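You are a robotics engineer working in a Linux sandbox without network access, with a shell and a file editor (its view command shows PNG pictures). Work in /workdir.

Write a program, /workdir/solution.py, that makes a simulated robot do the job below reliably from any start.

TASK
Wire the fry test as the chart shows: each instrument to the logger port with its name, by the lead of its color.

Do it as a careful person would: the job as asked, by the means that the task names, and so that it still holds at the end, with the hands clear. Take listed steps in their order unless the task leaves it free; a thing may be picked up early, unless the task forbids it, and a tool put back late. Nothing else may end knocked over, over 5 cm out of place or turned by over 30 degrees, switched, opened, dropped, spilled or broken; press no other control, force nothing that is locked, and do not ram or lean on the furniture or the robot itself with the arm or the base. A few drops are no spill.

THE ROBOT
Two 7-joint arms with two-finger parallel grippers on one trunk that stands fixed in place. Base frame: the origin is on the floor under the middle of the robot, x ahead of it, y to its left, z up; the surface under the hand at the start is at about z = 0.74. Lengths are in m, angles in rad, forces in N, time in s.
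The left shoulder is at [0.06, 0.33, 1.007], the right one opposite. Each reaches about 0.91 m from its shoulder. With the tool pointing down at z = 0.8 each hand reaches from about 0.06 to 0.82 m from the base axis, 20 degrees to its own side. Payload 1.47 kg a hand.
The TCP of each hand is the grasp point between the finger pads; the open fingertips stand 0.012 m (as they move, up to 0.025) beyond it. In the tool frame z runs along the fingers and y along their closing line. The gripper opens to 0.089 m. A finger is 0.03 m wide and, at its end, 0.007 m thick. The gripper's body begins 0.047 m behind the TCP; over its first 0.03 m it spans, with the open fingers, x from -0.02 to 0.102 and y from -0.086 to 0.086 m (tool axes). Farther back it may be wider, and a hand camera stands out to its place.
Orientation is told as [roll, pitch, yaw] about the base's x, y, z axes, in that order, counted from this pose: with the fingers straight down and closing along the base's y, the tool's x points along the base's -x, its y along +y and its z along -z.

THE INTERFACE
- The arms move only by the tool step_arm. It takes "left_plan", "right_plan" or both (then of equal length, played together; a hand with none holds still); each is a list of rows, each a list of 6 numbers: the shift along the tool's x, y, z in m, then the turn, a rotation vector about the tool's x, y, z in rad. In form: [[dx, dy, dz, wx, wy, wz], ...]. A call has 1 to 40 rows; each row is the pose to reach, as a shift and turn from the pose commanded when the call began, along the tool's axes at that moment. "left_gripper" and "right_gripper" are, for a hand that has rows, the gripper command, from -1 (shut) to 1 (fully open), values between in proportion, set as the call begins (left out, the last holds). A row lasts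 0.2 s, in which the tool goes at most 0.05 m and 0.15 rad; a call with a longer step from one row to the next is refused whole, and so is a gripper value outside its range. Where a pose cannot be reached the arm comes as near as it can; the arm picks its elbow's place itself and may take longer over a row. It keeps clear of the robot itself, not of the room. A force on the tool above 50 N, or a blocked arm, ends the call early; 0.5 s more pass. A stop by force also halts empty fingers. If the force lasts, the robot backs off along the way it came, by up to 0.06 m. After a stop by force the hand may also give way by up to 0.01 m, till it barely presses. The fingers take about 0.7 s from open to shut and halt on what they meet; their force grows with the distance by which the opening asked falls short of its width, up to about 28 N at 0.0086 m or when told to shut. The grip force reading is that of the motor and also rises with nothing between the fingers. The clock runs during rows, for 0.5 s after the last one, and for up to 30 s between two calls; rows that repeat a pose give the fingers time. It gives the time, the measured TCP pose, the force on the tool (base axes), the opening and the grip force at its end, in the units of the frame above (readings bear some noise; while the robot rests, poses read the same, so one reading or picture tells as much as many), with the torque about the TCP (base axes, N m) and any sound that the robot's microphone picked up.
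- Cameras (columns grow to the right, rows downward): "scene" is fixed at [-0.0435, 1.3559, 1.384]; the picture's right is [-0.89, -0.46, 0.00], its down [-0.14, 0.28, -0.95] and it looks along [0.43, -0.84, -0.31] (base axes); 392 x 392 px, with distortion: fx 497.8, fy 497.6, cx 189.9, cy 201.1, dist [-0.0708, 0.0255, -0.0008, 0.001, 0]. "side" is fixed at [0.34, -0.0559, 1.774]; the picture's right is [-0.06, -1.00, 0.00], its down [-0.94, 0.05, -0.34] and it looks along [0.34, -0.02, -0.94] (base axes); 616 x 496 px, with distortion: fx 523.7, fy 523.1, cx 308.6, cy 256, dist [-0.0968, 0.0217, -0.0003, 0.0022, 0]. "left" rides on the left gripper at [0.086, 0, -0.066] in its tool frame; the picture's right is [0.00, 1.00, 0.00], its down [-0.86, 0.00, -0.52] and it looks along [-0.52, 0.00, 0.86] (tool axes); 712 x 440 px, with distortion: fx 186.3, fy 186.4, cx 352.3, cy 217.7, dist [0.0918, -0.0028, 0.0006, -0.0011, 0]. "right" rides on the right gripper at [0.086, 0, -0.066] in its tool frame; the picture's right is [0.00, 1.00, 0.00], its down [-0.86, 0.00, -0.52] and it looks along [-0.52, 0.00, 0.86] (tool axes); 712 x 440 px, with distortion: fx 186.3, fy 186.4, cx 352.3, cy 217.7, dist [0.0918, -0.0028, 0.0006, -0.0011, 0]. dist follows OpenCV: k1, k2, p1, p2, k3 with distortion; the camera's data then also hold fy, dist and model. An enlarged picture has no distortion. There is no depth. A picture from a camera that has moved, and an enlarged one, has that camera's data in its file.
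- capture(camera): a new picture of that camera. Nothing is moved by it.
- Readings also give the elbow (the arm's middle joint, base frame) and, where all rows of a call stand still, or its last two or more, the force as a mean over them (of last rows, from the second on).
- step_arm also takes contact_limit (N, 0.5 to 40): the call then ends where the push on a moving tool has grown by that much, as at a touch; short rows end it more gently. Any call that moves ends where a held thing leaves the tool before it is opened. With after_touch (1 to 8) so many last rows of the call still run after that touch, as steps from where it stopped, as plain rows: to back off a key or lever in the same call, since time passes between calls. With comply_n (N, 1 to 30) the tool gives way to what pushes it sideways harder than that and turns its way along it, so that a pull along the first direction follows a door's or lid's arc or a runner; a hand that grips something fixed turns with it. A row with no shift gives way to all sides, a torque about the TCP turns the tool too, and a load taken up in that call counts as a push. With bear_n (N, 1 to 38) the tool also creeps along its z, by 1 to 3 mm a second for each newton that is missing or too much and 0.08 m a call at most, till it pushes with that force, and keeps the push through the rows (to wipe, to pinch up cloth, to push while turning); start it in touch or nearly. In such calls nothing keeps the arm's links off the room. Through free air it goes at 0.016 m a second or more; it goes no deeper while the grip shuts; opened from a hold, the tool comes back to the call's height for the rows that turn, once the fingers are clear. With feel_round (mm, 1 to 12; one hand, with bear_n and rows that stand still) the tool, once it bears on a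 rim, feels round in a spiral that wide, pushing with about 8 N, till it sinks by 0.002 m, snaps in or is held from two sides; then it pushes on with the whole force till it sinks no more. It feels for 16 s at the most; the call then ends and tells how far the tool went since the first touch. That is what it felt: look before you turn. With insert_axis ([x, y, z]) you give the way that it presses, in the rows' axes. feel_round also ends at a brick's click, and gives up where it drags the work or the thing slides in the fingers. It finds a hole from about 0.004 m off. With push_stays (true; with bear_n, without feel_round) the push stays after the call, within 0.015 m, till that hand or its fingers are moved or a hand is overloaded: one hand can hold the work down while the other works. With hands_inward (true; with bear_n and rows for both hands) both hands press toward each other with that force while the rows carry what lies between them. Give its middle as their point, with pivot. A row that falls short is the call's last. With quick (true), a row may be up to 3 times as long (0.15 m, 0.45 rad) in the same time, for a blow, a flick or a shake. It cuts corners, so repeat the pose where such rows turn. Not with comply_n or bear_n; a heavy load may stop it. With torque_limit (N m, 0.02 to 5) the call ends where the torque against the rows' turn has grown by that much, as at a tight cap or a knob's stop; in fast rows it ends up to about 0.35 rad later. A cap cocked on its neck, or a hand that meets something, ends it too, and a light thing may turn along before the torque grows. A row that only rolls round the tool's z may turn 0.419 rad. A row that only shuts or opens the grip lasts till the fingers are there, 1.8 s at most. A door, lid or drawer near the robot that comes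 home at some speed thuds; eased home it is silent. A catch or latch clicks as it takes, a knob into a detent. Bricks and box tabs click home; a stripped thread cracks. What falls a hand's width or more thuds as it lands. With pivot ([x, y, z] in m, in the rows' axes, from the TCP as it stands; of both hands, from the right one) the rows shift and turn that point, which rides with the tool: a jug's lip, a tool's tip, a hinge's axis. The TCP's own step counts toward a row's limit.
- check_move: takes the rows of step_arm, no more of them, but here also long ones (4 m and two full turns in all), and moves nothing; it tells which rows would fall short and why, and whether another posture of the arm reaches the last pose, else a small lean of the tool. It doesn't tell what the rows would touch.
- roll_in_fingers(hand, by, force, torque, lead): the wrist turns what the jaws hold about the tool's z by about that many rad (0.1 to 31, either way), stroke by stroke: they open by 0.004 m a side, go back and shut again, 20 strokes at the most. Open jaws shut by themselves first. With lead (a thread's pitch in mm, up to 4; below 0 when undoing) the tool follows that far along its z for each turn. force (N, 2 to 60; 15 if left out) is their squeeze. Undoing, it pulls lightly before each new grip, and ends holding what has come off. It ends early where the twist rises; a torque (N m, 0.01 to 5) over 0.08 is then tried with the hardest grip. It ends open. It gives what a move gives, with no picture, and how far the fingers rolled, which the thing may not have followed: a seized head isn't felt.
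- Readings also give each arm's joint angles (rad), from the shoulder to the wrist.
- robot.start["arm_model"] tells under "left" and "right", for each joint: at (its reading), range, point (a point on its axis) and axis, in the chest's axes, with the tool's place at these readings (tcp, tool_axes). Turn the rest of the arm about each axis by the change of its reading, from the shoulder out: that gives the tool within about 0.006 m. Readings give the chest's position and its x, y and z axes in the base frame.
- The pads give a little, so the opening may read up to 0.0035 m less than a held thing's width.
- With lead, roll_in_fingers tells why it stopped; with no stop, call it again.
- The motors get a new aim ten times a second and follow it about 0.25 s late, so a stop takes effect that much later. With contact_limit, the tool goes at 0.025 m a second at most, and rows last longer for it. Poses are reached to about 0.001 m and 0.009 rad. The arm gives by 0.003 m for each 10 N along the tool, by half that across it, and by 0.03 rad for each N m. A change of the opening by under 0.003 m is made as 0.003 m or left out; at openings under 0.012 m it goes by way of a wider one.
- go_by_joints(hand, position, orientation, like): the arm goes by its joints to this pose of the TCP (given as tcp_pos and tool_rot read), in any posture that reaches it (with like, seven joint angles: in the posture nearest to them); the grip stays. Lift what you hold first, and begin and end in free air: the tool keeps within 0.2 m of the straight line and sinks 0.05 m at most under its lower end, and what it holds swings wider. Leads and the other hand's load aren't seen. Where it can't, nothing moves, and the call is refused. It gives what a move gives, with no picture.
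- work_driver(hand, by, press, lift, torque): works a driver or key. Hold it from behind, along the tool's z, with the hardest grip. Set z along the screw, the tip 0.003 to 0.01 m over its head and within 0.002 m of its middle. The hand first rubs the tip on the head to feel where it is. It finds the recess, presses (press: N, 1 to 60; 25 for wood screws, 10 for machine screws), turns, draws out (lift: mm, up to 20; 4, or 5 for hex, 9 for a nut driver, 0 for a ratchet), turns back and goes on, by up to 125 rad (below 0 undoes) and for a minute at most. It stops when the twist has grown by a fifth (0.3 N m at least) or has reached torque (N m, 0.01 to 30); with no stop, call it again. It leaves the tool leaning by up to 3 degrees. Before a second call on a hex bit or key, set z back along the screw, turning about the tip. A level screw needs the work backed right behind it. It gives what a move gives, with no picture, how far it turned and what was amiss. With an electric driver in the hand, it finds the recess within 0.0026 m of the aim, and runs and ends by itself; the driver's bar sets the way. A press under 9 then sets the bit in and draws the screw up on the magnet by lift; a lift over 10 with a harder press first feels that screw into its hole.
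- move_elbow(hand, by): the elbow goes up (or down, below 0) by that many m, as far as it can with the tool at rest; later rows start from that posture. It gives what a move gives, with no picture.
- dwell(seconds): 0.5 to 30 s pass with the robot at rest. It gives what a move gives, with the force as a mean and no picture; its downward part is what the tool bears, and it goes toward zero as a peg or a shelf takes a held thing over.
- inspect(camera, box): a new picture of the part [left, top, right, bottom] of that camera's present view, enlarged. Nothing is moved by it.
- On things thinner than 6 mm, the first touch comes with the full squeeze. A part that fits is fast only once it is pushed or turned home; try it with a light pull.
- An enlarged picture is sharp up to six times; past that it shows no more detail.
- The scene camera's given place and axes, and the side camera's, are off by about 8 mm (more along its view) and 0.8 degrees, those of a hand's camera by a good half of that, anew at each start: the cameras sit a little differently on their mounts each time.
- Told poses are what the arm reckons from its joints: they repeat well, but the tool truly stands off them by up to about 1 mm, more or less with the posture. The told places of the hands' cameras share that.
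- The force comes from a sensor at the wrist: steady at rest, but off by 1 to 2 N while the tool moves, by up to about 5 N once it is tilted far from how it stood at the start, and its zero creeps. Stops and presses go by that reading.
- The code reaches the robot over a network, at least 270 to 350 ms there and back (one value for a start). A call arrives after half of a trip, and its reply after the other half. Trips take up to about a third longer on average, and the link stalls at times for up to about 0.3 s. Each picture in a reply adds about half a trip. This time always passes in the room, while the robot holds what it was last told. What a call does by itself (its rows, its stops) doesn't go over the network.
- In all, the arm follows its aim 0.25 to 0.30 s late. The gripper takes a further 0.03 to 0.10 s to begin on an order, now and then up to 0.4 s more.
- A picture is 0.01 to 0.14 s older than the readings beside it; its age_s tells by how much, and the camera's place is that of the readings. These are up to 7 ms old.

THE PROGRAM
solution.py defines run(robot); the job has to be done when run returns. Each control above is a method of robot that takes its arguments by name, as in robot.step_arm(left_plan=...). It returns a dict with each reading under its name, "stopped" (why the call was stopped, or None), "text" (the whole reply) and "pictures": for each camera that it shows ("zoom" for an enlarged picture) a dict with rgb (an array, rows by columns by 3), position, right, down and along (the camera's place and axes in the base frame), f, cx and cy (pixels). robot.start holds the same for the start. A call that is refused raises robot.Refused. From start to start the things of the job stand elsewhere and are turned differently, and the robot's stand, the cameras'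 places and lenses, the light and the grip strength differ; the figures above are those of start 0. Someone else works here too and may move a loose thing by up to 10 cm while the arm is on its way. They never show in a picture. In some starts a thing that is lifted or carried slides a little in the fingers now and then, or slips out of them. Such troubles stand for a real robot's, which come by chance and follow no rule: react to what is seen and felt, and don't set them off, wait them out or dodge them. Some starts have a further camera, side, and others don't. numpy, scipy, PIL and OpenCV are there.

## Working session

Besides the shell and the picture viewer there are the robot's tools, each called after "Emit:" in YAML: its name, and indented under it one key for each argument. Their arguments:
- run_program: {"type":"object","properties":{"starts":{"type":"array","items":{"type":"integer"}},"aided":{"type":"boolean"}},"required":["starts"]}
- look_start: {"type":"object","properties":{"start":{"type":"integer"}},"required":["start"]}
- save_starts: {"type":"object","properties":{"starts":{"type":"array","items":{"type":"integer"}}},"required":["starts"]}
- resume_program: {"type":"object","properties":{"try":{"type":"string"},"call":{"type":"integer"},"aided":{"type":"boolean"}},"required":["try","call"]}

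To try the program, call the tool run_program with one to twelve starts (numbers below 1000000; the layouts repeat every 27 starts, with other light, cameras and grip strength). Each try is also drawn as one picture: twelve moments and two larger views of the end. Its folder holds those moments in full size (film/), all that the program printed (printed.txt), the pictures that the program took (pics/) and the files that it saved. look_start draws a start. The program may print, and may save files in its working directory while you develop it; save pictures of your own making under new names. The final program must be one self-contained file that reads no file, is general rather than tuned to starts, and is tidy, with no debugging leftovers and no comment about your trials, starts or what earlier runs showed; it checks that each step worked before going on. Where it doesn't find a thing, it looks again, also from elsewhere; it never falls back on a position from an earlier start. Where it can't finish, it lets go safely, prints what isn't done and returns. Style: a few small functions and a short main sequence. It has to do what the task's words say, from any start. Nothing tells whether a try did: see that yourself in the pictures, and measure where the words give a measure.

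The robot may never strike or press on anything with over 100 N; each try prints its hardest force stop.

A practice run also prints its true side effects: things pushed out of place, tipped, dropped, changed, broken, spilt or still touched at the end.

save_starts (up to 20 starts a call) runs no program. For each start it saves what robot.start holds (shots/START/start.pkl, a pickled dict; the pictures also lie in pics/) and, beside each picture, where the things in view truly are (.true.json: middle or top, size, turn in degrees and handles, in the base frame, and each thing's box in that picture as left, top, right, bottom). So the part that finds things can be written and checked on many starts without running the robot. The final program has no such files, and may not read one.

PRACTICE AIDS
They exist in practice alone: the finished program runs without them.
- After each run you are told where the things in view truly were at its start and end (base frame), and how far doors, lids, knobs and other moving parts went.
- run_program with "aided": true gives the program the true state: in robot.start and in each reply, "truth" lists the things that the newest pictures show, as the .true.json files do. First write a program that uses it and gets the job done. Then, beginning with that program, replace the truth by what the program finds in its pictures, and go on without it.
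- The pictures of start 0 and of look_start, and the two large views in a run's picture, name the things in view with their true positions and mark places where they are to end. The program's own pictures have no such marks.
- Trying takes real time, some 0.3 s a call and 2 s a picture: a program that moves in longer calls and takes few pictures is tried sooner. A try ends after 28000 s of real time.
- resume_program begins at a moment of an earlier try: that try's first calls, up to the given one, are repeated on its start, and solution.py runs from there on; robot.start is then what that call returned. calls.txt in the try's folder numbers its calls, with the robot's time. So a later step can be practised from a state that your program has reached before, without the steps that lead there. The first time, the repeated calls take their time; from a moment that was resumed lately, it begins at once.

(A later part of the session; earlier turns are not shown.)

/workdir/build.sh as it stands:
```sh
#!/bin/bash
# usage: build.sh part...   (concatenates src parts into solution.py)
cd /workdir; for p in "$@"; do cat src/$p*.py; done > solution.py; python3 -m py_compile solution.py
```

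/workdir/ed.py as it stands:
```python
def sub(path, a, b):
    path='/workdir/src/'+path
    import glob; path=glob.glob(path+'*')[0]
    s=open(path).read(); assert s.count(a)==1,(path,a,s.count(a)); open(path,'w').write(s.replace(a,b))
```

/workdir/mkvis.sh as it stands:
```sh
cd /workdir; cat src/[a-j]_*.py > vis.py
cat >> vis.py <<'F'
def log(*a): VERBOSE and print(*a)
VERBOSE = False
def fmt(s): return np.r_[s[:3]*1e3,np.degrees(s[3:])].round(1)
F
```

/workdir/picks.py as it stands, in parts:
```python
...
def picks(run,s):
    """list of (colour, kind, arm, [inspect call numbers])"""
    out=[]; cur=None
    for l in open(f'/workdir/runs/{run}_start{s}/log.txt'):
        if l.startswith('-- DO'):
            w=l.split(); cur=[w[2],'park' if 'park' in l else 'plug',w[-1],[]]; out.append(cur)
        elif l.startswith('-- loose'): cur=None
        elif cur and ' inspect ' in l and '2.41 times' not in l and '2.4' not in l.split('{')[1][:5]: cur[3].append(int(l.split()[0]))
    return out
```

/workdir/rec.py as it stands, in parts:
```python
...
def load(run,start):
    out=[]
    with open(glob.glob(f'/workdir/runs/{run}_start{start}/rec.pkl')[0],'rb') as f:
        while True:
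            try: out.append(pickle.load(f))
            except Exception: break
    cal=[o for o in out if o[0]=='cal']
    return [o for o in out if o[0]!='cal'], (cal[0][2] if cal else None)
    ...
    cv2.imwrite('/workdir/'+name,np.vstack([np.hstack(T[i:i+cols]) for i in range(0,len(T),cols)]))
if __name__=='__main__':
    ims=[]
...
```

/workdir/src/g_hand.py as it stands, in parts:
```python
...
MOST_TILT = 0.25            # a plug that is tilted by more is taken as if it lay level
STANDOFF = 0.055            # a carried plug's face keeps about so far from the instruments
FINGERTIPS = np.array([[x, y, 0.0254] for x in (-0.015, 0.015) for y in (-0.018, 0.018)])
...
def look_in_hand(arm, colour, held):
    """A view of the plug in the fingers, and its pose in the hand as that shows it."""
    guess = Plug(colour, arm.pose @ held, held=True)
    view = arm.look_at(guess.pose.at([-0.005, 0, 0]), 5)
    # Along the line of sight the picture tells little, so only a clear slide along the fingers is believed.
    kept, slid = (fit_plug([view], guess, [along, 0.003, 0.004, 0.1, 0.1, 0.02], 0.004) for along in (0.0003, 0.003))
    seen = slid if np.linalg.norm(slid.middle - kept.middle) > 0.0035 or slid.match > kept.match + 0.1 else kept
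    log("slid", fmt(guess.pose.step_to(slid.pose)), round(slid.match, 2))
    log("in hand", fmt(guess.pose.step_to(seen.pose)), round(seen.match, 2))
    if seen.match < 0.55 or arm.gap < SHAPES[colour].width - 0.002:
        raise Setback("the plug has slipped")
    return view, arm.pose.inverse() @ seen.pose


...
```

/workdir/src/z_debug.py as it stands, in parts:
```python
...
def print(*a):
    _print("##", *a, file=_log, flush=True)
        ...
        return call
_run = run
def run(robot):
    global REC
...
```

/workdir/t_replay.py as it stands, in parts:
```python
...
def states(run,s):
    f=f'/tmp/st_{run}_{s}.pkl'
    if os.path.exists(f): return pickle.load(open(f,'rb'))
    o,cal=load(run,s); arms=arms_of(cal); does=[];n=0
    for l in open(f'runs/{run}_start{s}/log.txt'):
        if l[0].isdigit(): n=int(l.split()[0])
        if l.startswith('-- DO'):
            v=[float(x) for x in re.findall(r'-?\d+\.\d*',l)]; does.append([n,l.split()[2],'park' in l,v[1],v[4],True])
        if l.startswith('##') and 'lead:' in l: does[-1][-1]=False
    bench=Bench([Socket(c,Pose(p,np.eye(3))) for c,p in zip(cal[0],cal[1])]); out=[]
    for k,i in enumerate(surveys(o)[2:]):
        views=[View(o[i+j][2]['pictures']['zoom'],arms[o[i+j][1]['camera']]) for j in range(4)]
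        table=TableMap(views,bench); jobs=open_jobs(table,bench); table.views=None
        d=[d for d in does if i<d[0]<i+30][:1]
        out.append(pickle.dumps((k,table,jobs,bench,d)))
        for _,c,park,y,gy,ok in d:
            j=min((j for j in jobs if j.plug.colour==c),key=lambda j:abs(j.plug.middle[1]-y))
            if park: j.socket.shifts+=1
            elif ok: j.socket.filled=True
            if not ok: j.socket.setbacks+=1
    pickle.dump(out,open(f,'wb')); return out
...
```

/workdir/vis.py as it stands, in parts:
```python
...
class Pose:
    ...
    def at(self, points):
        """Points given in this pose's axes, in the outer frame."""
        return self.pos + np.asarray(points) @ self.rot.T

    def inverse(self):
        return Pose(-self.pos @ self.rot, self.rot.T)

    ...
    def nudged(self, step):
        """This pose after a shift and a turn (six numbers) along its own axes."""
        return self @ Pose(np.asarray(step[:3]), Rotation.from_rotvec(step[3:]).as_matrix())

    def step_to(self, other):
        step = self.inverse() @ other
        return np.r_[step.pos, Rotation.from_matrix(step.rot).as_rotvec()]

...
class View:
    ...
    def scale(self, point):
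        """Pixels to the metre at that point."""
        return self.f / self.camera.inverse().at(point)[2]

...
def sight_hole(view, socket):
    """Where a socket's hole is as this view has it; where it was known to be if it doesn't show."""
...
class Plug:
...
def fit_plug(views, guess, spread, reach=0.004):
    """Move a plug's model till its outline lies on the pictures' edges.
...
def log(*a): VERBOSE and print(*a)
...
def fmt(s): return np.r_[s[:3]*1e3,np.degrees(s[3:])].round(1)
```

View /workdir/runs/014_start17/film.png

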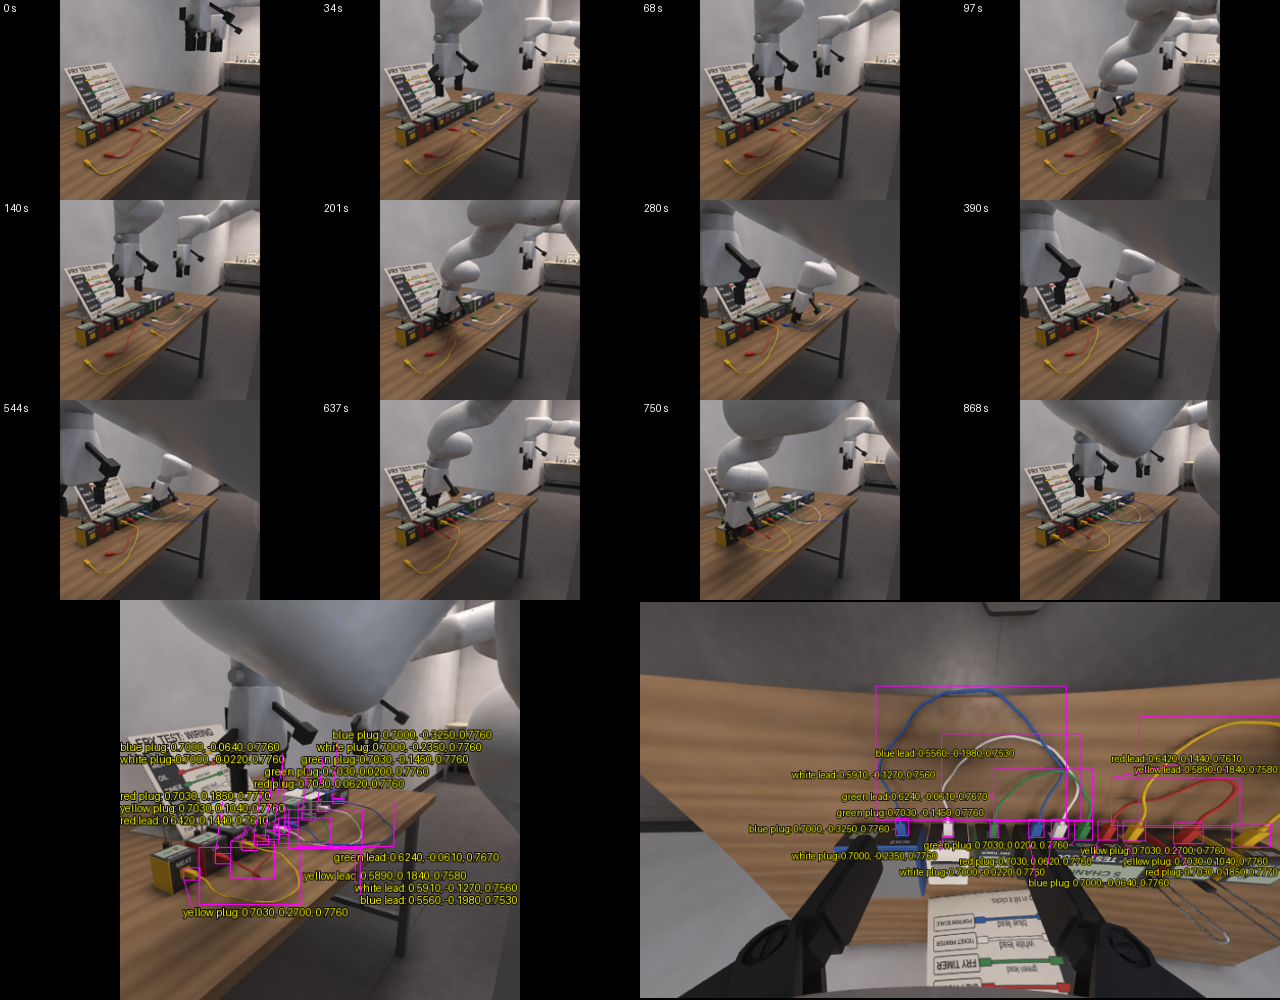

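```bash
cd /workdir && cat > segd.py <<'E'
import sys,re
# segd.py run start nth-DO : the -- lines of that job
run,s,k=sys.argv[1:4]; c=-1; n=0
for l in open(f'runs/{run}_start{s}/log.txt'):
    if l[0].isdigit(): n=l.split()[0]
    if l.startswith('-- DO'): c+=1
    if c==int(k) and l.startswith(('--','##')) and not l.startswith(('-- loose','-- steps','-- seat')): print(n,re.sub(r'\s+',' ',l[3:]).replace('[ ','[').replace(' False','')[:120])
E
python3 segd.py 014 20 9; python3 segd.py 014 0 7; python3 segd.py 014 21 10
```

```text
349 DO white [0.6399 -0.3157 0.7457] plug [0.7158 -0.1846 0.7759] 0.0 right 
352 look [-0.9 0.5 -0.3 3.8 -0.1 0.8] 1.0 
354 look [0.1 -0.1 -0.1 -0.4 -0.3 -0. ] 1.0 
356 down [-0.6 0.2 -0.3 -0.1 -0.3 -0.1] [0.8 -0.8 -0.3] 
360 slid [0.3 -0.2 0.2 -0. -1.8 -0. ] 0.97 
360 in hand [0. -0.2 0.3 -0. -1.7 -0.1] 0.94 
360 hole [0. 0.6759 -0.6847] 
363 push [1.3 0.9 0.2] [-6.9 -1. 3.8] [0.04 0.01 0.02] 
364 push [2.1 0.6 0.3] [-10. -0.6 4.5] [0.03 0.05 0.02] 
365 push [2.1 0.7 0.4] [-14.3 -1.3 5.5] [0.05 0.03 0.03] 
369 slid [0.4 -0. 0.1 -0.1 -1.1 -0.1] 0.86 
369 in hand [0. -0. 0.3 0.1 -0.8 -0.1] 0.87 
369 hole [0. 0.4645 -0.4429] 
372 push [0.8 -0. 0.7] [-5.9 0.6 2.9] [-0.03 0.1 -0.03] 
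373 push [1.8 0.4 1. ] [-10. -0.1 3.4] [-0.04 0.07 -0.03] 
374 push [2.9 0.4 1.2] [-12.6 0. 3.1] [0. 0.06 -0.01] 
375 push [3.4 0.5 0.8] [-16.4 -0.2 3.6] [-0.05 0.04 -0.04] 
376 push [3.7 0.6 1. ] [-19.2 -0.4 3.5] [0.04 -0.02 -0.02] 
377 push [3.8 0.5 1.1] [-23.8 -0.7 4.6] [0.04 0.03 -0.03] 
378 push [4.1 0.7 1.1] [-29.6 -1.6 5.9] [0.06 0.01 -0.03] 
379 push [4.7 0.8 1.1] [-32.3 -1.4 5.2] [-0.06 -0.01 0.02] 
380 push [4.8 0.8 1. ] [-34.7 -1.6 4.4] [0.03 -0.05 -0.05] 
381 push [7.1 0.9 0.6] [-34. -1.2 3.2] [-0.16 -0.08 0.03] 
382 push [8.5 0.7 0.8] [-35.3 -1.2 2.1] [0.04 -0.08 -0.02] 
383 push [10.4 0.3 0.8] [-36.6 -0.6 1.7] [-0.1 -0.15 0.08] 
384 push [10.8 0.5 0.8] [-39. -1.4 2.9] [0.21 -0.14 0.19] True 
288 DO white [0.6413 -0.4004 0.7467] plug [0.7159 -0.284 0.7764] 0.0 right 
291 look [0.3 -0.6 -0. -0. -0.3 0.2] 1.0 
293 look [-0.3 0.1 0.3 0.1 0.6 -0.1] 1.0 
296 down [-0.1 0.3 -0.2 0.1 -0.1 -0.3] [0.2 0.2 0. ] 
300 slid [1.4 0.3 -0.4 0.2 -0.9 -0.2] 1.0 
300 in hand [0.1 0.3 0.1 0.2 -0.3 -0.3] 1.0 
300 hole [0. 0.1282 0.2797] 
303 push [1.4 -0.5 0.8] [-7. -0.7 3.2] [-0.02 0.01 -0.02] 
304 push [1.8 -0.3 1. ] [-10.4 -0.7 3.9] [-0.01 0.03 -0.02] 
305 push [2.1 -0.2 0.8] [-14.7 -0.8 4.6] [-0.01 0.03 -0.02] 
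309 slid [1. 0.6 -0.4 -0.3 -0.6 0.1] 1.0 
309 in hand [0.1 0.6 -0.1 -0.3 -0.1 0.1] 1.0 
309 hole [0. 0.3937 0.2186] 
312 push [-0.6 -1.1 0.7] [-11.1 -0.6 3.4] [-0.04 0.03 -0.07] 
313 push [-0.5 -1.1 0.8] [-14.9 -0.9 4.2] [-0.02 0.02 -0.09] 
317 slid [0.8 0. -0.4 0.1 -0.5 0.1] 1.0 
317 in hand [0.1 -0. -0.2 0.2 -0.2 0.1] 1.0 
317 hole [0. 0.4011 0.1627] 
320 push [1.2 1.3 1.3] [-6.8 -1.2 1.5] [0.02 -0.01 0.02] 
321 push [2. 0.8 1.2] [-10.5 -1. 3.2] [-0.01 -0.03 -0. ] 
322 push [3.3 0.6 1.3] [-13.1 -1.1 3.1] [-0.06 0.01 -0.03] 
323 push [4. 0.8 1.3] [-16.5 -0.9 3.2] [-0.05 -0. -0.02] 
324 push [4.3 0.8 1.4] [-20.2 -0.6 4.8] [-0.03 0.01 -0.02] 
325 push [8.8 0.9 1.2] [-14.1 -0.4 0. ] [-0.03 0.03 -0. ] True 
326 push [8.8 0.8 1.2] [-21.2 -1.3 2.9] [-0. -0.11 0.08] 
366 DO white [0.6162 -0.3682 0.7474] plug [0.7154 -0.2333 0.7771] 0.0 right 
369 look [-6.3 2.1 -0.9 -0.8 0.5 7.5] 0.89 
371 look [0.4 -0. -0.8 0.7 -0.3 0.1] 0.94 
373 down [-0.4 -0. -0.3 -0.2 -0.1 0.1] [-0.3 -0.7 0.2] 
377 slid [0.3 0.7 1. -0.3 -1.9 -0.1] 0.93 
377 in hand [0. 0.7 1.2 -0.3 -1.7 -0.1] 0.93 
377 hole [0. -0.4852 -0.9405] 
380 push [1.4 -0.8 0.4] [-6.9 -0.6 4.5] [0.02 0.04 0.01] 
381 push [1.5 -0.6 0.1] [-10.3 -0.3 3.8] [0. 0.08 0. ] 
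382 push [2.7 -0.6 0.5] [-13.1 -0.5 4. ] [0.02 0.08 0.01] 
383 push [2.8 -0.7 0.5] [-16.1 -0.8 3.6] [-0. 0.04 -0.02] 
387 slid [0.5 0.5 -0.1 0. -0.9 -0.1] 0.87 
387 in hand [0.1 0.5 0.1 -0. -0.5 -0.1] 0.87 
387 hole [0. -0.0184 -0.8117] 
390 push [0.9 -0.6 0.3] [-6.8 -0.1 3.2] [-0.01 0.03 -0.02] 
391 push [1.7 -0.4 0.6] [-10.6 -0.4 3.8] [0.01 0.01 -0.01] 
392 push [2.5 -0.3 0.7] [-13.3 -0.6 3.5] [0.02 0.05 -0.01] 
393 push [3.2 -0.2 0.7] [-14.9 -0.2 3.3] [-0.01 0.07 -0.03] 
394 push [3.9 -0. 0.8] [-19.1 -0.7 4.6] [-0.03 0.04 -0.01] 
395 push [4. -0. 0.8] [-24. -1. 4.8] [0.06 0.07 -0.02] 
396 push [4.3 -0. 0.8] [-27.9 -0.1 5. ] [-0.08 -0. -0.01] 
397 push [7.4 -0.1 0.4] [-26.2 -0.2 2.4] [-0.07 -0.12 -0.03] 
398 push [8.3 0.1 0.1] [-27.8 -0.6 2.6] [0.11 -0.15 -0.03] True 
399 push [8.8 -0.2 -0.2] [-32.6 -1.2 3. ] [-0.04 -0.12 0.1 ] 
```

```bash
cd /workdir && for a in "20 370 386" "21 388 400" "0 318 327"; do set -- $a; echo start $1; awk -v a=$2 -v b=$3 '/^[0-9]/ && $1>=a && $1<=b' runs/014_start$1/log.txt | sed -E 's/^([0-9]+) [0-9.]+ step_arm[^[]*/\1 /' | cut -c1-95; done; cat t_tq.py | head -40
```

```text
start 20
370 [0.6801, -0.1853, 0.8028] [-0.003, -0.267, 0.002] [0.9, -0.5, -0.5] 0.018 
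371 [0.6803, -0.1853, 0.8032] [-0.003, -0.255, 0.002] [0.5, -0.9, -0.4] 0.018 
372 [0.6848, -0.1843, 0.8027] [-0.003, -0.25, 0.004] [-5.4, -0.3, 2.5] 0.018 
373 [0.6859, -0.1839, 0.8032] [-0.004, -0.243, 0.004] [-9.5, -1.0, 3.0] 0.018 
374 [0.6874, -0.1835, 0.8037] [-0.012, -0.231, -0.002] [-12.1, -0.9, 2.7] 0.018 
375 [0.6882, -0.1836, 0.8036] [-0.007, -0.218, 0.0] [-15.9, -1.1, 3.2] 0.018 
376 [0.6888, -0.1832, 0.804] [-0.014, -0.208, -0.005] [-18.7, -1.3, 3.1] 0.018 
377 [0.689, -0.1834, 0.8042] [-0.007, -0.202, -0.007] [-23.3, -1.6, 4.2] 0.018 
378 [0.6896, -0.1832, 0.8044] [-0.009, -0.194, -0.007] [-29.1, -2.5, 5.5] 0.018 
379 [0.6904, -0.1831, 0.8045] [-0.004, -0.187, -0.014] [-31.8, -2.3, 4.8] 0.018 
380 [0.6907, -0.1831, 0.8046] [-0.003, -0.179, -0.014] [-34.2, -2.5, 4.0] 0.018 
381 [0.6929, -0.1829, 0.8041] [-0.01, -0.181, -0.009] [-33.5, -2.1, 2.8] 0.018 
382 [0.6942, -0.1829, 0.8043] [-0.019, -0.185, -0.007] [-34.8, -2.1, 1.7] 0.018 
383 [0.6959, -0.1832, 0.8041] [-0.021, -0.191, -0.007] [-36.1, -1.5, 1.3] 0.018 
384 [0.6962, -0.1832, 0.804] [-0.023, -0.197, 0.004] [-38.5, -2.3, 2.5] 0.018 {'heard': 'snap'}
385 [0.6961, -0.1833, 0.8039] [-0.021, -0.201, 0.005] [1.0, -0.3, -2.1] 0.018 
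386 [0.6962, -0.183, 0.805] [-0.021, -0.201, 0.005] [0.5, -0.5, -0.1] 0.0268 
start 21
388 [0.6804, -0.2356, 0.8038] [0.007, -0.265, 0.002] [0.0, -0.7, 0.2] 0.0181 
389 [0.6805, -0.2357, 0.8027] [0.004, -0.258, 0.004] [-0.2, -0.5, 0.0] 0.0181 
390 [0.6844, -0.2352, 0.8028] [0.003, -0.251, 0.004] [-7.0, -0.6, 3.2] 0.0181 
391 [0.6854, -0.235, 0.8032] [0.002, -0.246, 0.005] [-10.8, -0.9, 3.8] 0.0181 
392 [0.6864, -0.2349, 0.8034] [0.002, -0.239, 0.006] [-13.5, -1.1, 3.5] 0.0181 
393 [0.6874, -0.2348, 0.8037] [0.005, -0.225, -0.002] [-15.1, -0.7, 3.3] 0.0181 
394 [0.6882, -0.2346, 0.8039] [0.004, -0.22, -0.001] [-19.3, -1.2, 4.6] 0.0181 
395 [0.6886, -0.2343, 0.8042] [-0.002, -0.209, -0.005] [-24.2, -1.5, 4.8] 0.0181 
396 [0.6893, -0.2345, 0.8045] [0.0, -0.194, 0.0] [-28.1, -0.6, 5.0] 0.0181 
397 [0.6924, -0.2345, 0.8041] [0.0, -0.196, -0.002] [-26.4, -0.7, 2.4] 0.0181 
398 [0.6931, -0.2342, 0.8036] [-0.003, -0.204, -0.005] [-28.0, -1.1, 2.6] 0.0181 {'heard': 'sna
399 [0.6934, -0.2345, 0.8032] [0.0, -0.209, -0.005] [-32.8, -1.7, 3.0] 0.0181 
400 [0.6933, -0.2344, 0.8031] [-0.002, -0.213, -0.005] [-1.0, -0.5, 0.3] 0.0181 
start 0
318 [0.679, -0.2836, 0.8036] [-0.003, -0.295, -0.002] [0.0, 0.1, -0.2] 0.018 
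319 [0.6798, -0.2835, 0.8034] [-0.007, -0.288, 0.008] [0.1, -0.1, -0.5] 0.018 
320 [0.6837, -0.2835, 0.8032] [-0.005, -0.283, 0.005] [-6.7, -1.3, 1.0] 0.018 
321 [0.6846, -0.284, 0.8032] [-0.005, -0.279, 0.005] [-10.4, -1.1, 2.7] 0.018 
322 [0.686, -0.2842, 0.8034] [-0.007, -0.274, 0.005] [-13.0, -1.2, 2.6] 0.018 
323 [0.6869, -0.284, 0.8036] [-0.007, -0.267, 0.007] [-16.4, -1.0, 2.7] 0.018 
324 [0.6873, -0.2835, 0.8038] [-0.018, -0.262, 0.002] [-20.1, -0.7, 4.3] 0.018 
325 [0.6918, -0.2835, 0.8036] [-0.016, -0.264, 0.002] [-14.0, -0.5, -0.5] 0.018 {'heard': 'snap
326 [0.6919, -0.2836, 0.8037] [-0.018, -0.26, 0.003] [-21.1, -1.4, 2.4] 0.018 
327 [0.6919, -0.2835, 0.8036] [-0.019, -0.262, 0.004] [-0.8, -0.2, -0.7] 0.018 
from vis import *
from rec import load
import re,sys,glob
np.set_printoptions(precision=2,suppress=True,linewidth=200)
nums=lambda x:list(map(float,re.findall(r'-?[\d.]+(?:e-?\d+)?',x)))
R=[]
for d in sorted(glob.glob(f'runs/{sys.argv[1]}_start*')):
    s=d.split('start')[1]; o,cal=load(sys.argv[1],s); n=0
    for l in open(d+'/log.txt'):
        if l[0].isdigit(): n=int(l.split()[0])
        if l.startswith('-- DO'): w=l.split(); col,a=w[2],w[-1]; goal=np.array(nums(re.findall(r'\[(.*?)\]',l)[1]))
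        if l.startswith('-- hole'): P=[]
        if l.startswith('-- push'):
            g=lambda i:(np.array(o[i][2][a+'_contact_force']),np.array(o[i][2][a+'_wrist_torque']),np.array(o[i][2][a+'_tcp_pos']))
            if not P: F0,T0,_=g(n-1)
            F,T,p=g(n); F=F-F0; T=T-T0; mid=goal+[.004,0,0]
            P.append(np.r_[F,T+np.cross(p-mid,F)])
            if 'True' in l: R.append((col in('white','blue'),-np.array(P)[:,0].min(),s+col[0]+a[0],np.array(P)))
for r in sorted(R,key=lambda r:r[:2])[::4]:
    P=r[3]; print(r[2],'Fx',-P[-5:,0].round(0),'Fz',P[-5:,2].round(0),'My',P[-5:,4],'Mz',P[-3:,5])
```

```bash
cd /workdir && cat > t_pk.py <<'E'
import re,sys,glob,numpy as np
nums=lambda x:list(map(float,re.findall(r'-?\d+\.?\d*(?:e-?\d+)?',x)))
R=[]
for run in sys.argv[1:]:
  for d in sorted(glob.glob(f'runs/{run}_start*')):
    for l in open(d+'/log.txt'):
        if l.startswith('-- DO'): w=l.split(); col,a=w[2],w[-1]; cum=np.zeros(6); k=0; look=None
        if l.startswith('-- in hand'): cum+=nums(l)[:6]
        if l.startswith('-- hole'): P=[]; h=nums(l); k+=1; done=False
        if l.startswith('-- push') and not done:
            v=nums(l); P.append(v)
            if 'True' in l:
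                done=True; P=np.array(P); R.append((col in('white','blue'),COL if 0 else 'yrgwb'.index(col[0]),a=='left',-P[:-1,3].min() if len(P)>1 else 0,*cum,h[1],h[2],k,P[1,5],P[-1,2]))
R=np.array(R,float); np.set_printoptions(precision=2,suppress=True,linewidth=200)
names='dx dy dz roll pitch yaw hy hz k Fz1 zend'.split()
for flat in (0,1):
    S=R[R[:,0]==flat]; print('flat',flat,len(S),'peak pct',np.percentile(S[:,3],[10,50,75,90,100]),'retries',(S[:,12]>1).sum())
    for i,n in enumerate(names): print('  ',n,'mean %.2f sd %.2f corr %.2f'%(S[:,4+i].mean(),S[:,4+i].std(),np.corrcoef(S[:,3],S[:,4+i])[0,1]))
for c in range(5): S=R[R[:,1]==c]; print('yrgwb'[c],np.percentile(S[:,3],[10,50,90,100]),'pitch',S[:,8].mean().round(2))
E
python3 t_pk.py 011 014; diff old/src1/h_insert.py src/h_insert.py | head -50
```

```text
flat 0 131 peak pct [10.3  17.7  22.85 25.9  37.2 ] retries 0
   dx mean 1.43 sd 1.61 corr 0.50
   dy mean 0.09 sd 0.53 corr 0.02
   dz mean -0.20 sd 0.77 corr -0.47
   roll mean 0.15 sd 0.82 corr -0.08
   pitch mean -1.22 sd 1.37 corr -0.35
   yaw mean 0.01 sd 0.19 corr -0.08
   hy mean 0.08 sd 0.24 corr 0.22
   hz mean 0.09 sd 0.27 corr -0.04
   k mean 1.00 sd 0.00 corr nan
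   Fz1 mean 0.07 sd 1.22 corr -0.30
   zend mean -0.18 sd 0.87 corr -0.51
flat 1 88 peak pct [12.08 16.15 19.25 22.49 36.6 ] retries 5
   dx mean 0.04 sd 0.06 corr 0.00
   dy mean 0.19 sd 0.47 corr -0.04
   dz mean 0.37 sd 0.49 corr -0.04
   roll mean -0.01 sd 0.81 corr 0.13
   pitch mean -0.91 sd 1.02 corr -0.21
   yaw mean 0.08 sd 0.26 corr 0.07
   hy mean 0.08 sd 0.27 corr -0.02
   hz mean 0.13 sd 0.30 corr -0.26
   k mean 1.07 sd 0.29 corr 0.41
   Fz1 mean 2.67 sd 0.95 corr 0.04
   zend mean 0.75 sd 0.50 corr -0.05
y [10.66 19.6  26.18 37.2 ] pitch -1.51
r [ 9.81 15.8  24.9  31.3 ] pitch -1.13
g [ 9.8  18.25 26.31 28.6 ] pitch -1.03
w [12.39 16.3  21.89 36.6 ] pitch -1.01
b [11.31 16.15 24.29 32.7 ] pitch -0.8
1,19c1,25
< def insert(arm, held, socket, bench):
<     pin = SHAPES[socket.colour].pin
<     waiting = socket.pose.shifted(AHEAD * -STANDOFF)
<     carry(arm, waiting @ held.inverse(), bench)
<     arm.move(waiting @ held.inverse(), pace=0.02, hold=2)
<     view, held = look_in_hand(arm, socket.colour, held)
<     hole = sight_hole(view, socket)
<     log("hole", (hole.pos - socket.pose.pos) * 1e3)
<     state = lambda: (((arm.pose @ held).pos - hole.pos + AHEAD * pin) * 1e3).round(1)
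<     home = hole @ held.inverse()
<     TRIAL(arm, held, hole, socket, state)
<     arm.settle_at(home.shifted(AHEAD * (-pin - 0.003)), pace=0.01)
<     arm.move(arm.aim.shifted(AHEAD * 0.008), pace=0.001, hold=2)
<     log("entered", socket.colour, state(), arm.force)
<     for _ in range(14):
<         relief = arm.force * [0, 1, 1] / 5000
<         arm.move(arm.aim.shifted(AHEAD * 0.003 + relief), pace=0.001, hold=2)
<         log("push", state(), arm.force, arm.heard)
<         if "snap" in arm.heard or arm.force[0] < -40:
---
> # ------------------------------------------------------------------ plugging in
> 
> # Aims beside a hole's middle (outward, up), in the order in which they are tried. A pushing hand sags inward and down.
> AIMS = ((0.0004, 0.0005), (0.0015, 0.0017), (-0.0008, 0.0017), (0.0004, -0.0009))
> RIM_FORCE, PUSH_FORCE = 14, 42      # the most to push with before and after the pin has entered
> SIDE_GIVE = np.array([0, 1 / 5000, 1 / 3500])       # m for each N across the push
> TURN_GIVE = 0.08                                    # rad for each N m about the hole
> 
> 
> def push_home(arm, held, socket):
>     """Push the plug in by small steps, giving way to what would wedge it; tells whether it clicked."""
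>     pin, hole = SHAPES[socket.colour].pin, socket.pose.at([0.004, 0, 0])
>     clicks, rest_force, rest_torque = arm.clicks, arm.force, arm.torque
>     force, moment, out = np.zeros(3), np.zeros(3), np.inf
>     for step in [0.007] + [0.0025] * 20:
>         clicked, was_out = arm.clicks > clicks, out
>         give = Rotation.from_rotvec(np.clip(moment * TURN_GIVE, -0.02, 0.02)).as_matrix()
>         moved = arm.move(Pose(hole + AHEAD * step + force * SIDE_GIVE, give) @ arm.aim.shifted(-hole), pace=0.001, hold=2)
>         force = arm.force - rest_force
>         moment = arm.torque - rest_torque + np.cross(arm.pose.pos - hole, force)
>         out = socket.pose.pos[0] - (arm.pose @ held).pos[0]
>         log("push", (((arm.pose @ held).pos - socket.pose.pos + AHEAD * pin) * 1e3).round(1), force, moment.round(2), arm.clicks > clicks and not clicked)
>         on_rim = out > pin - 0.003 and was_out - out < 0.0005
>         at_panel = arm.pose.at(FINGERTIPS)[:, 0].max() > socket.pose.pos[0]
>         if clicked or at_panel or not moved or -force[0] > (RIM_FORCE if on_rim else PUSH_FORCE):
21d26
<     snap = "snap" in arm.heard
23,26c28,53
<     if not snap:
numpy/lib/_function_base_impl.py:3065: RuntimeWarning: invalid value encountered in divide
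  c /= stddev[:, None]
numpy/lib/_function_base_impl.py:3066: RuntimeWarning: invalid value encountered in divide
  c /= stddev[None, :]
```

```bash
cd /workdir && cat > t_pk2.py <<'E'
import re,sys,glob,numpy as np
nums=lambda x:list(map(float,re.findall(r'-?\d+\.?\d*(?:e-?\d+)?',x)))
R=[]
for run in sys.argv[1:]:
  for d in sorted(glob.glob(f'runs/{run}_start*')):
    for l in open(d+'/log.txt'):
        if l.startswith('-- DO'): w=l.split(); col,a=w[2],w[-1]; k=0
        if l.startswith('-- slid') and k==0: sl=nums(l)
        if l.startswith('-- in hand') and k==0: ih=nums(l)
        if l.startswith('-- hole'): P=[]; k+=1; done=False
        if l.startswith('-- push') and not done and k==1:
            v=nums(l); P.append(v)
            if 'True' in l: done=True; P=np.array(P); R.append((col in('white','blue'),a=='left',-P[:-1,3].min(),*ih,*sl,*P[-1,:3]))
R=np.array(R,float); np.set_printoptions(precision=2,suppress=True,linewidth=200)
print('n peak | in hand dx dy dz r p y match | slid ... | end depth y z')
for name,m in (('round kept',(R[:,0]==0)&(abs(R[:,3])<.6)),('round slid',(R[:,0]==0)&(abs(R[:,3])>=.6)),('flat',R[:,0]==1)):
    S=R[m]; print(name,len(S)); print('  mean',S[:,2:].mean(0)); print('  sd  ',S[:,2:].std(0))
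E
python3 t_pk2.py 011 014; cat t_inh3.py | head -50
```

```text
n peak | in hand dx dy dz r p y match | slid ... | end depth y z
round kept 73
  mean [15.51  0.07  0.03  0.36  0.35 -0.21  0.05  0.99  1.76 -0.01 -0.3   0.28 -1.5   0.06  0.99 13.95  0.02  0.44]
  sd   [5.44 0.05 0.56 0.37 0.85 0.82 0.22 0.04 0.86 0.59 0.55 0.79 1.03 0.23 0.04 0.7  0.28 0.51]
round slid 58
  mean [21.36  3.13  0.17 -0.92 -0.12 -2.5  -0.03  1.    3.13  0.17 -0.92 -0.12 -2.5  -0.03  1.   17.04  0.17 -0.96]
  sd   [4.96 0.81 0.48 0.49 0.71 0.66 0.15 0.01 0.81 0.48 0.49 0.71 0.66 0.15 0.01 1.16 0.33 0.54]
flat 83
  mean [16.48  0.04  0.19  0.36 -0.02 -0.86  0.09  0.98  0.81  0.19  0.04  0.01 -1.36  0.1   0.98  8.82  0.1   0.74]
  sd   [4.2  0.06 0.45 0.49 0.83 1.01 0.26 0.05 0.74 0.45 0.53 0.81 1.16 0.24 0.05 0.69 0.36 0.5 ]
from vis import *
import pickle,sys
from mos import A
np.set_printoptions(precision=1,suppress=True,linewidth=200)
C=pickle.load(open('v/cases010.pkl','rb')); R=[]
for c in C:
    if len(c['hands'])>1: continue
    view,tool=c['hands'][0]; col=c['colour']
    g0=c['grip']@tool_pose([-GRIP_BEHIND,0,GRIP_HEIGHT-SHAPES[col].height/2],pitch=GRIP_PITCH).inverse()
    p=Plug(col,Pose(np.r_[g0.pos[:2],c['top']+SHAPES[col].height/2],turned(yaw=g0.yaw)))
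    p=fit_plug(c['looks'],p,[0.01,0.01,0.005,0.12,0.08,0.3],0.004)
    flat=fit_plug(c['looks'],Plug(col,Pose(np.r_[g0.pos[:2],c['top']+SHAPES[col].height/2],turned(yaw=g0.yaw))),[0.01,0.01,0.0003,0.12,0.02,0.3],0.004)
    held=squared(c['grip'].inverse()@p.pose)
    g=Plug(col,tool@held,held=True)
    hole=Pose(c['goal'],np.eye(3)); truth=tool@c['end'].inverse()@hole
    loose=fit_plug([view],g,[0.0015,0.003,0.004,0.1,0.1,0.02],0.004); tight=fit_plug([view],g,[0.0003,0.003,0.004,0.1,0.1,0.02],0.004)
    R.append((col in('white','blue'),c['F'],c['start']+col[0]+c['arm'][0],fmt(flat.pose.step_to(p.pose))[[0,2,4]],fmt(truth.step_to(g.pose))[[0,2,4]],fmt(truth.step_to(loose.pose))[[0,1,2,4]],fmt(truth.step_to(tight.pose))[[0,2,4]],np.array(c['endF'])))
for r in sorted(R,key=lambda r:r[:2])[::2]: print(round(r[1]),*r[2:])
```

```bash
cd /workdir && sh mkvis.sh && cat > t_cases.py <<'E'
# replay recorded runs through vis.py and keep the in-hand cases
import vis,sys,pickle,glob,copy,types
from vis import *
from rec import load
from multiprocessing import Pool
class Fake:
    class Refused(Exception): pass
    def __init__(s,o): s.o=o; s.i=0; s.start=o[0][2]
    def __getattr__(s,name):
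        def call(**kw):
            s.i+=1; n,k,r=s.o[s.i]; assert n==name,(s.i,n,name)
            if isinstance(r,str): raise s.Refused(r)
            return r
        return call
L0,P0=vis.look_in_hand,vis.push_home
def work(a):
    o,cal=load(*a); C=[]
    def look(arm,colour,held):
        view,h=L0(arm,colour,held); v=copy.copy(view); v.arm=None; v.rgb=v.rgb.astype(np.float16)
        C.append(dict(start=a[1],arm=arm.name,colour=colour,view=v,tool=arm.pose,held=held,used=h,first=not C or 'end' in C[-1] and C[-1]['ok'])); return view,h
    def push(arm,held,socket):
        ok=P0(arm,held,socket); v=copy.copy(C[-1]['view']); v.rgb=v.rgb.astype(np.float32)
        C[-1].update(end=arm.pose,ok=ok,socket=socket.pose,hole=sight_hole(v,socket),force=arm.force); return ok
    vis.look_in_hand,vis.push_home=look,push
    try: vis.run(Fake(o))
    except Exception as e: print(a,repr(e)[:100])
    return C
if __name__=='__main__':
    A=[(sys.argv[1],d.split('start')[1]) for d in sorted(glob.glob(f'runs/{sys.argv[1]}_start*'))]
    with Pool(2) as p: C=sum(p.map(work,A),[])
    pickle.dump(C,open(f'/tmp/cases{sys.argv[1]}.pkl','wb')); print(len(C))
E
time OMP_NUM_THREADS=1 python3 t_cases.py 014
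```

```text
('014', '15') NameError("name 'pickle' is not defined")
('014', '17') NameError("name 'pickle' is not defined")
('014', '19') NameError("name 'pickle' is not defined")
('014', '20') NameError("name 'pickle' is not defined")
('014', '23') NameError("name 'pickle' is not defined")
('014', '24') NameError("name 'pickle' is not defined")
('014', '0') NameError("name 'pickle' is not defined")
('014', '14') NameError("name 'pickle' is not defined")
('014', '21') NameError("name 'pickle' is not defined")
('014', '22') NameError("name 'pickle' is not defined")
('014', '25') NameError("name 'pickle' is not defined")
('014', '26') NameError("name 'pickle' is not defined")
0
real	0m13.922s
user	0m22.735s
sys	0m3.793s
```

```bash
cd /workdir && python3 - <<'E'
from ed import sub
s=open('src/j_main.py').read()
l=[x for x in s.split('\n') if 'pickle.dump' in x]
if l:
    sub('j_',l[0]+'\n','')
    sub('z_','_run = run\n','''_find = find_bench
def find_bench(arms):
    bench = _find(arms)
    pickle.dump(("cal", {}, ([s.colour for s in bench.sockets], np.array([s.pose.pos for s in bench.sockets]), [a.mount_error for a in arms], [a.balance for a in arms])), _rec)
    return bench
_run = run
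''')
E
grep -c pickle src/j_main.py; sh mkvis.sh; time OMP_NUM_THREADS=1 python3 t_cases.py 014
```

```text
0
red lead: something is in the fingers' way
124
real	4m11.239s
user	8m11.066s
sys	0m2.915s
```

```bash
cd /workdir && cat > t_inh4.py <<'E'
from vis import *
import pickle
np.set_printoptions(precision=2,suppress=True,linewidth=200)
C=[c for c in pickle.load(open('/tmp/cases014.pkl','rb')) if c.get('ok') and c['first']]
for c in C: c['view'].rgb=c['view'].rgb.astype(np.float32)
V={'prior':None,'kept':[.0003,.003,.004,.1,.1,.02],'p.02':[.0003,.003,.004,.1,.02,.02],'p.01':[.0003,.003,.004,.1,.01,.02],'p.004':[.0003,.003,.004,.1,.004,.02],'slid':[.003,.003,.004,.1,.1,.02]}
for name,sp in V.items():
    R=[]
    for c in C:
        g=Plug(c['colour'],c['tool']@c['held'],held=True); p=fit_plug([c['view']],g,sp,.004) if sp else g
        h=c['tool'].inverse()@p.pose
        e=(c['end']@h).at([.003,0,0])-c['hole'].at([.003,0,0])
        R.append((c['colour'] in('white','blue'),*(e*1e3),fmt(g.pose.step_to(p.pose))[4],p.match))
    R=np.array(R)
    for f in (0,1): S=R[R[:,0]==f][:,1:]; print(name.ljust(6),'flat' if f else 'round',len(S),'end xyz,pitch,match mean',S.mean(0),'sd',S.std(0),'min match',S[:,-1].min().round(2))
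E
OMP_NUM_THREADS=1 python3 t_inh4.py
```

```text
prior  round 72 end xyz,pitch,match mean [ 0.38 -0.21 -0.14  0.    0.  ] sd [0.61 0.53 0.45 0.   0.  ] min match 0.0
prior  flat 45 end xyz,pitch,match mean [ 0.07 -0.26  0.06  0.    0.  ] sd [0.46 0.49 0.44 0.   0.  ] min match 0.0
kept   round 72 end xyz,pitch,match mean [ 0.45 -0.01  0.21 -0.08  0.96] sd [0.61 0.18 0.37 0.53 0.07] min match 0.76
kept   flat 45 end xyz,pitch,match mean [ 0.14  0.05  0.53 -0.92  0.98] sd [0.46 0.2  0.34 0.95 0.04] min match 0.87
p.02   round 72 end xyz,pitch,match mean [ 0.45 -0.01  0.21 -0.07  0.96] sd [0.6  0.18 0.37 0.37 0.07] min match 0.77
p.02   flat 45 end xyz,pitch,match mean [ 0.11  0.04  0.38 -0.56  0.99] sd [0.47 0.2  0.4  0.56 0.02] min match 0.9
p.01   round 72 end xyz,pitch,match mean [ 0.44 -0.01  0.21 -0.06  0.96] sd [0.59 0.2  0.37 0.19 0.07] min match 0.77
p.01   flat 45 end xyz,pitch,match mean [ 0.08  0.04  0.27 -0.28  0.99] sd [0.46 0.19 0.37 0.22 0.04] min match 0.78
p.004  round 72 end xyz,pitch,match mean [ 0.43 -0.02  0.21 -0.01  0.95] sd [0.59 0.2  0.38 0.05 0.08] min match 0.76
p.004  flat 45 end xyz,pitch,match mean [ 0.03  0.05  0.23 -0.09  0.99] sd [0.48 0.19 0.34 0.07 0.03] min match 0.81
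slid   round 72 end xyz,pitch,match mean [ 2.9  -0.03 -0.71 -1.96  0.99] sd [1.21 0.22 0.58 0.86 0.03] min match 0.83
slid   flat 45 end xyz,pitch,match mean [ 0.96  0.05  0.17 -1.45  0.98] sd [0.86 0.22 0.41 1.05 0.05] min match 0.86
```

```bash
cd /workdir && cat > t_inh5.py <<'E'
from vis import *
import pickle
from multiprocessing import Pool
np.set_printoptions(precision=2,suppress=True,linewidth=200)
C=[c for c in pickle.load(open('/tmp/cases014.pkl','rb')) if c.get('ok') and c['first']]
def one(a):
    k,pert=a; c=C[k]; v=c['view']; v.rgb=v.rgb.astype(np.float32)
    g=Plug(c['colour'],(c['tool']@c['held']).nudged([-.018,0,0,0,0,0]).nudged(-np.array([pert[0]*1e-3,0,pert[1]*1e-3,0,np.radians(pert[2]),0])).nudged([.018,0,0,0,0,0]),held=True)
    out=[]
    for sp in ([.0003,.003,.004,.1,.01,.02],[.003,.003,.004,.1,.1,.02]):
        p=fit_plug([v],g,sp,.004); h=c['tool'].inverse()@p.pose
        e=(c['end']@h).at([.003,0,0])-c['hole'].at([.003,0,0])
        out.append([e[0]*1e3,e[2]*1e3,fmt((c['tool']@c['held']).step_to(p.pose))[4],p.match,*fmt(g.pose.step_to(p.pose))[[0,4]]])
    return out
if __name__=='__main__':
    D={}
    with Pool(2) as P:
        for pert in [(0,0,0),(3,0,0),(-3,0,0),(6,0,0),(-6,0,0),(0,-3,0),(0,0,5),(0,0,-5),(0,0,12),(0,0,-12)]:
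            ks=range(len(C)) if not any(pert) else range(0,len(C),3)
            D[pert]=R=np.array(P.map(one,[(k,pert) for k in ks]))
            print(pert,'kept x,z,p,m',R[:,0,:4].mean(0),R[:,0,:4].std(0)[1:],'slid',R[:,1,:4].mean(0),R[:,1,:4].std(0)[1:3])
    pickle.dump(D,open('/tmp/D.pkl','wb'))
    R=D[(0,0,0)]; print('gain',np.percentile(R[:,1,3]-R[:,0,3],[50,90,95,100]),'dx',np.percentile(R[:,1,4],[0,5,50,95,100]),'dp',np.percentile(R[:,1,5],[0,5,50,95,100]))
E
OMP_NUM_THREADS=1 python3 t_inh5.py
```

```text
(0, 0, 0) kept x,z,p,m [ 0.3   0.23 -0.15  0.97] [0.37 0.23 0.06] slid [ 2.16 -0.37 -1.76  0.99] [0.68 0.97]
(3, 0, 0) kept x,z,p,m [-2.6   1.65  0.18  0.73] [0.42 0.35 0.1 ] slid [ 1.44 -0.12 -1.29  0.99] [0.64 0.94]
(-3, 0, 0) kept x,z,p,m [ 3.24 -1.14 -0.19  0.87] [0.38 0.24 0.1 ] slid [ 2.52 -0.55 -2.07  0.99] [0.75 1.05]
(6, 0, 0) kept x,z,p,m [-5.59  3.08  0.08  0.58] [0.46 0.17 0.03] slid [ 0.43  0.29 -0.59  0.96] [0.74 1.16]
(-6, 0, 0) kept x,z,p,m [ 6.17 -2.51 -0.04  0.78] [0.39 0.05 0.08] slid [ 3.1  -0.78 -2.46  0.99] [0.78 1.11]
(0, -3, 0) kept x,z,p,m [ 0.31  0.19 -0.19  0.98] [0.38 0.24 0.05] slid [ 1.82 -0.25 -1.6   0.99] [0.67 0.93]
(0, 0, 5) kept x,z,p,m [ 0.4   0.79 -4.95  0.77] [0.38 0.14 0.05] slid [ 2.16 -0.4  -1.86  0.99] [0.68 1.  ]
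(0, 0, -5) kept x,z,p,m [ 0.31 -0.74  4.96  0.81] [0.8  0.07 0.1 ] slid [ 1.82 -0.28 -1.52  0.99] [0.65 0.93]
(0, 0, 12) kept x,z,p,m [ -0.13   5.19 -12.     0.62] [1.54 0.   0.05] slid [ 2.42 -0.28 -2.78  0.97] [1.01 2.25]
(0, 0, -12) kept x,z,p,m [-0.49 -5.43 12.    0.66] [1.48 0.03 0.07] slid [ 1.7  -0.84  1.    0.94] [1.9  4.13]
gain [0.   0.1  0.17 0.23] dx [-0.7   0.1   1.7   3.74  4.3 ] dp [-4.6  -3.2  -1.8  -0.34  0.4 ]
```

```bash
cd /workdir && cat > t_inh6.py <<'E'
import vis
from vis import *
import t_inh5
from t_inh5 import C
from multiprocessing import Pool
np.set_printoptions(precision=2,suppress=True,linewidth=200)
F0=vis.find_edges
def one(a):
    k,pert,d=a
    def fe(view,plug,reach):
        p,n,f,c=F0(view,plug,reach); s=view.scale(plug.middle); return p,n,f+n*s*s*d,c
    vis.find_edges=fe
    return t_inh5.one((k,pert))
if __name__=='__main__':
    flat=np.array([c['colour'] in('white','blue') for c in C])
    with Pool(2) as P:
        for d in (.00006,.00012,.00018):
            R=np.array(P.map(one,[(k,(0,0,0),d) for k in range(len(C))]))
            for f in (0,1):
                S=R[flat==f]; print(d,'flat' if f else 'rnd','kept x,z,p,m',S[:,0,:4].mean(0),S[:,0,:4].std(0)[1:],'slid',S[:,1,:4].mean(0),S[:,1,:4].std(0)[:3],'gain',np.percentile(S[:,1,3]-S[:,0,3],[90,100]),'dx',np.percentile(S[:,1,4],[0,100]),'dp',np.percentile(S[:,1,5],[0,100]))
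E
OMP_NUM_THREADS=1 python3 t_inh6.py
```

```text
6e-05 rnd kept x,z,p,m [ 0.41  0.31 -0.25  0.99] [0.37 0.21 0.03] slid [ 2.24 -0.35 -1.83  1.  ] [1.34 0.64 0.94] gain [0.   0.17] dx [-0.5  3.9] dp [-3.3  0.5]
6e-05 flat kept x,z,p,m [ 0.02  0.35 -0.48  0.99] [0.34 0.18 0.04] slid [ 0.42  0.51 -1.47  0.98] [0.83 0.41 1.01] gain [0.   0.15] dx [-1.2  1.5] dp [-4.4  0.2]
0.00012 rnd kept x,z,p,m [ 0.37  0.4  -0.35  1.  ] [0.38 0.2  0.01] slid [ 1.53  0.03 -1.72  1.  ] [1.27 0.62 0.89] gain [0.   0.07] dx [-1.2  2.9] dp [-3.2  0.4]
0.00012 flat kept x,z,p,m [-0.05  0.47 -0.71  0.98] [0.34 0.18 0.06] slid [-0.11  0.85 -1.48  1.  ] [0.8  0.41 0.97] gain [0.05 0.26] dx [-1.6  0.9] dp [-4.3  0.2]
0.00018 rnd kept x,z,p,m [ 0.35  0.48 -0.35  0.99] [0.39 0.19 0.02] slid [ 0.86  0.39 -1.61  1.  ] [1.29 0.61 0.9 ] gain [0.03 0.1 ] dx [-2.   2.9] dp [-3.3  0.6]
0.00018 flat kept x,z,p,m [-0.1   0.58 -0.84  0.97] [0.35 0.22 0.08] slid [-0.65  1.21 -1.52  1.  ] [0.78 0.41 0.96] gain [0.15 0.29] dx [-2.1  0.4] dp [-4.2  0.1]
```

```bash
cd /workdir && python3 - <<'E'
from ed import sub
s=open('src/g_hand.py').read()
if 'FALSE_SLIDE' not in s:
    sub('g_','''    # Along the line of sight the picture tells little, so only a clear slide along the fingers is believed.
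    kept, slid = (fit_plug([view], guess, [along, 0.003, 0.004, 0.1, 0.1, 0.02], 0.004) for along in (0.0003, 0.003))
    seen = slid if np.linalg.norm(slid.middle - kept.middle) > 0.0035 or slid.match > kept.match + 0.1 else kept
''','''    # Along the line of sight the picture tells little, so only a clear slide or tilt between the pads is believed.
    kept, slid = (fit_plug([view], guess, [along, 0.003, 0.004, 0.1, pitch, 0.02])
                  for along, pitch in ((0.0003, 0.01), (0.003, 0.1)))
    plain = FALSE_SLIDE[0] < guess.pose.step_to(slid.pose)[0] < FALSE_SLIDE[1] and slid.match < kept.match + 0.18
    seen = kept if plain else slid
''')
    sub('g_','''STANDOFF = 0.055 ''','''FALSE_SLIDE = (-0.0015, 0.0048)     # a held plug's shaded edges can feign a slide along its pin by so much
STANDOFF = 0.055 ''')
E
sed -n '/^def look_in_hand/,/^def lay_down/p' src/g_hand.py; ./build.sh a_ b_ c_ d_ e_ f_ g_ h_ i_ j_ z_
```

```text
def look_in_hand(arm, colour, held):
    """A view of the plug in the fingers, and its pose in the hand as that shows it."""
    guess = Plug(colour, arm.pose @ held, held=True)
    view = arm.look_at(guess.pose.at([-0.005, 0, 0]), 5)
    # Along the line of sight the picture tells little, so only a clear slide or tilt between the pads is believed.
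    kept, slid = (fit_plug([view], guess, [along, 0.003, 0.004, 0.1, pitch, 0.02])
                  for along, pitch in ((0.0003, 0.01), (0.003, 0.1)))
    plain = FALSE_SLIDE[0] < guess.pose.step_to(slid.pose)[0] < FALSE_SLIDE[1] and slid.match < kept.match + 0.18
    seen = kept if plain else slid
    log("slid", fmt(guess.pose.step_to(slid.pose)), round(slid.match, 2))
    log("in hand", fmt(guess.pose.step_to(seen.pose)), round(seen.match, 2))
    if seen.match < 0.55 or arm.gap < SHAPES[colour].width - 0.002:
        raise Setback("the plug has slipped")
    return view, arm.pose.inverse() @ seen.pose


def lay_down(arm, bench):
```

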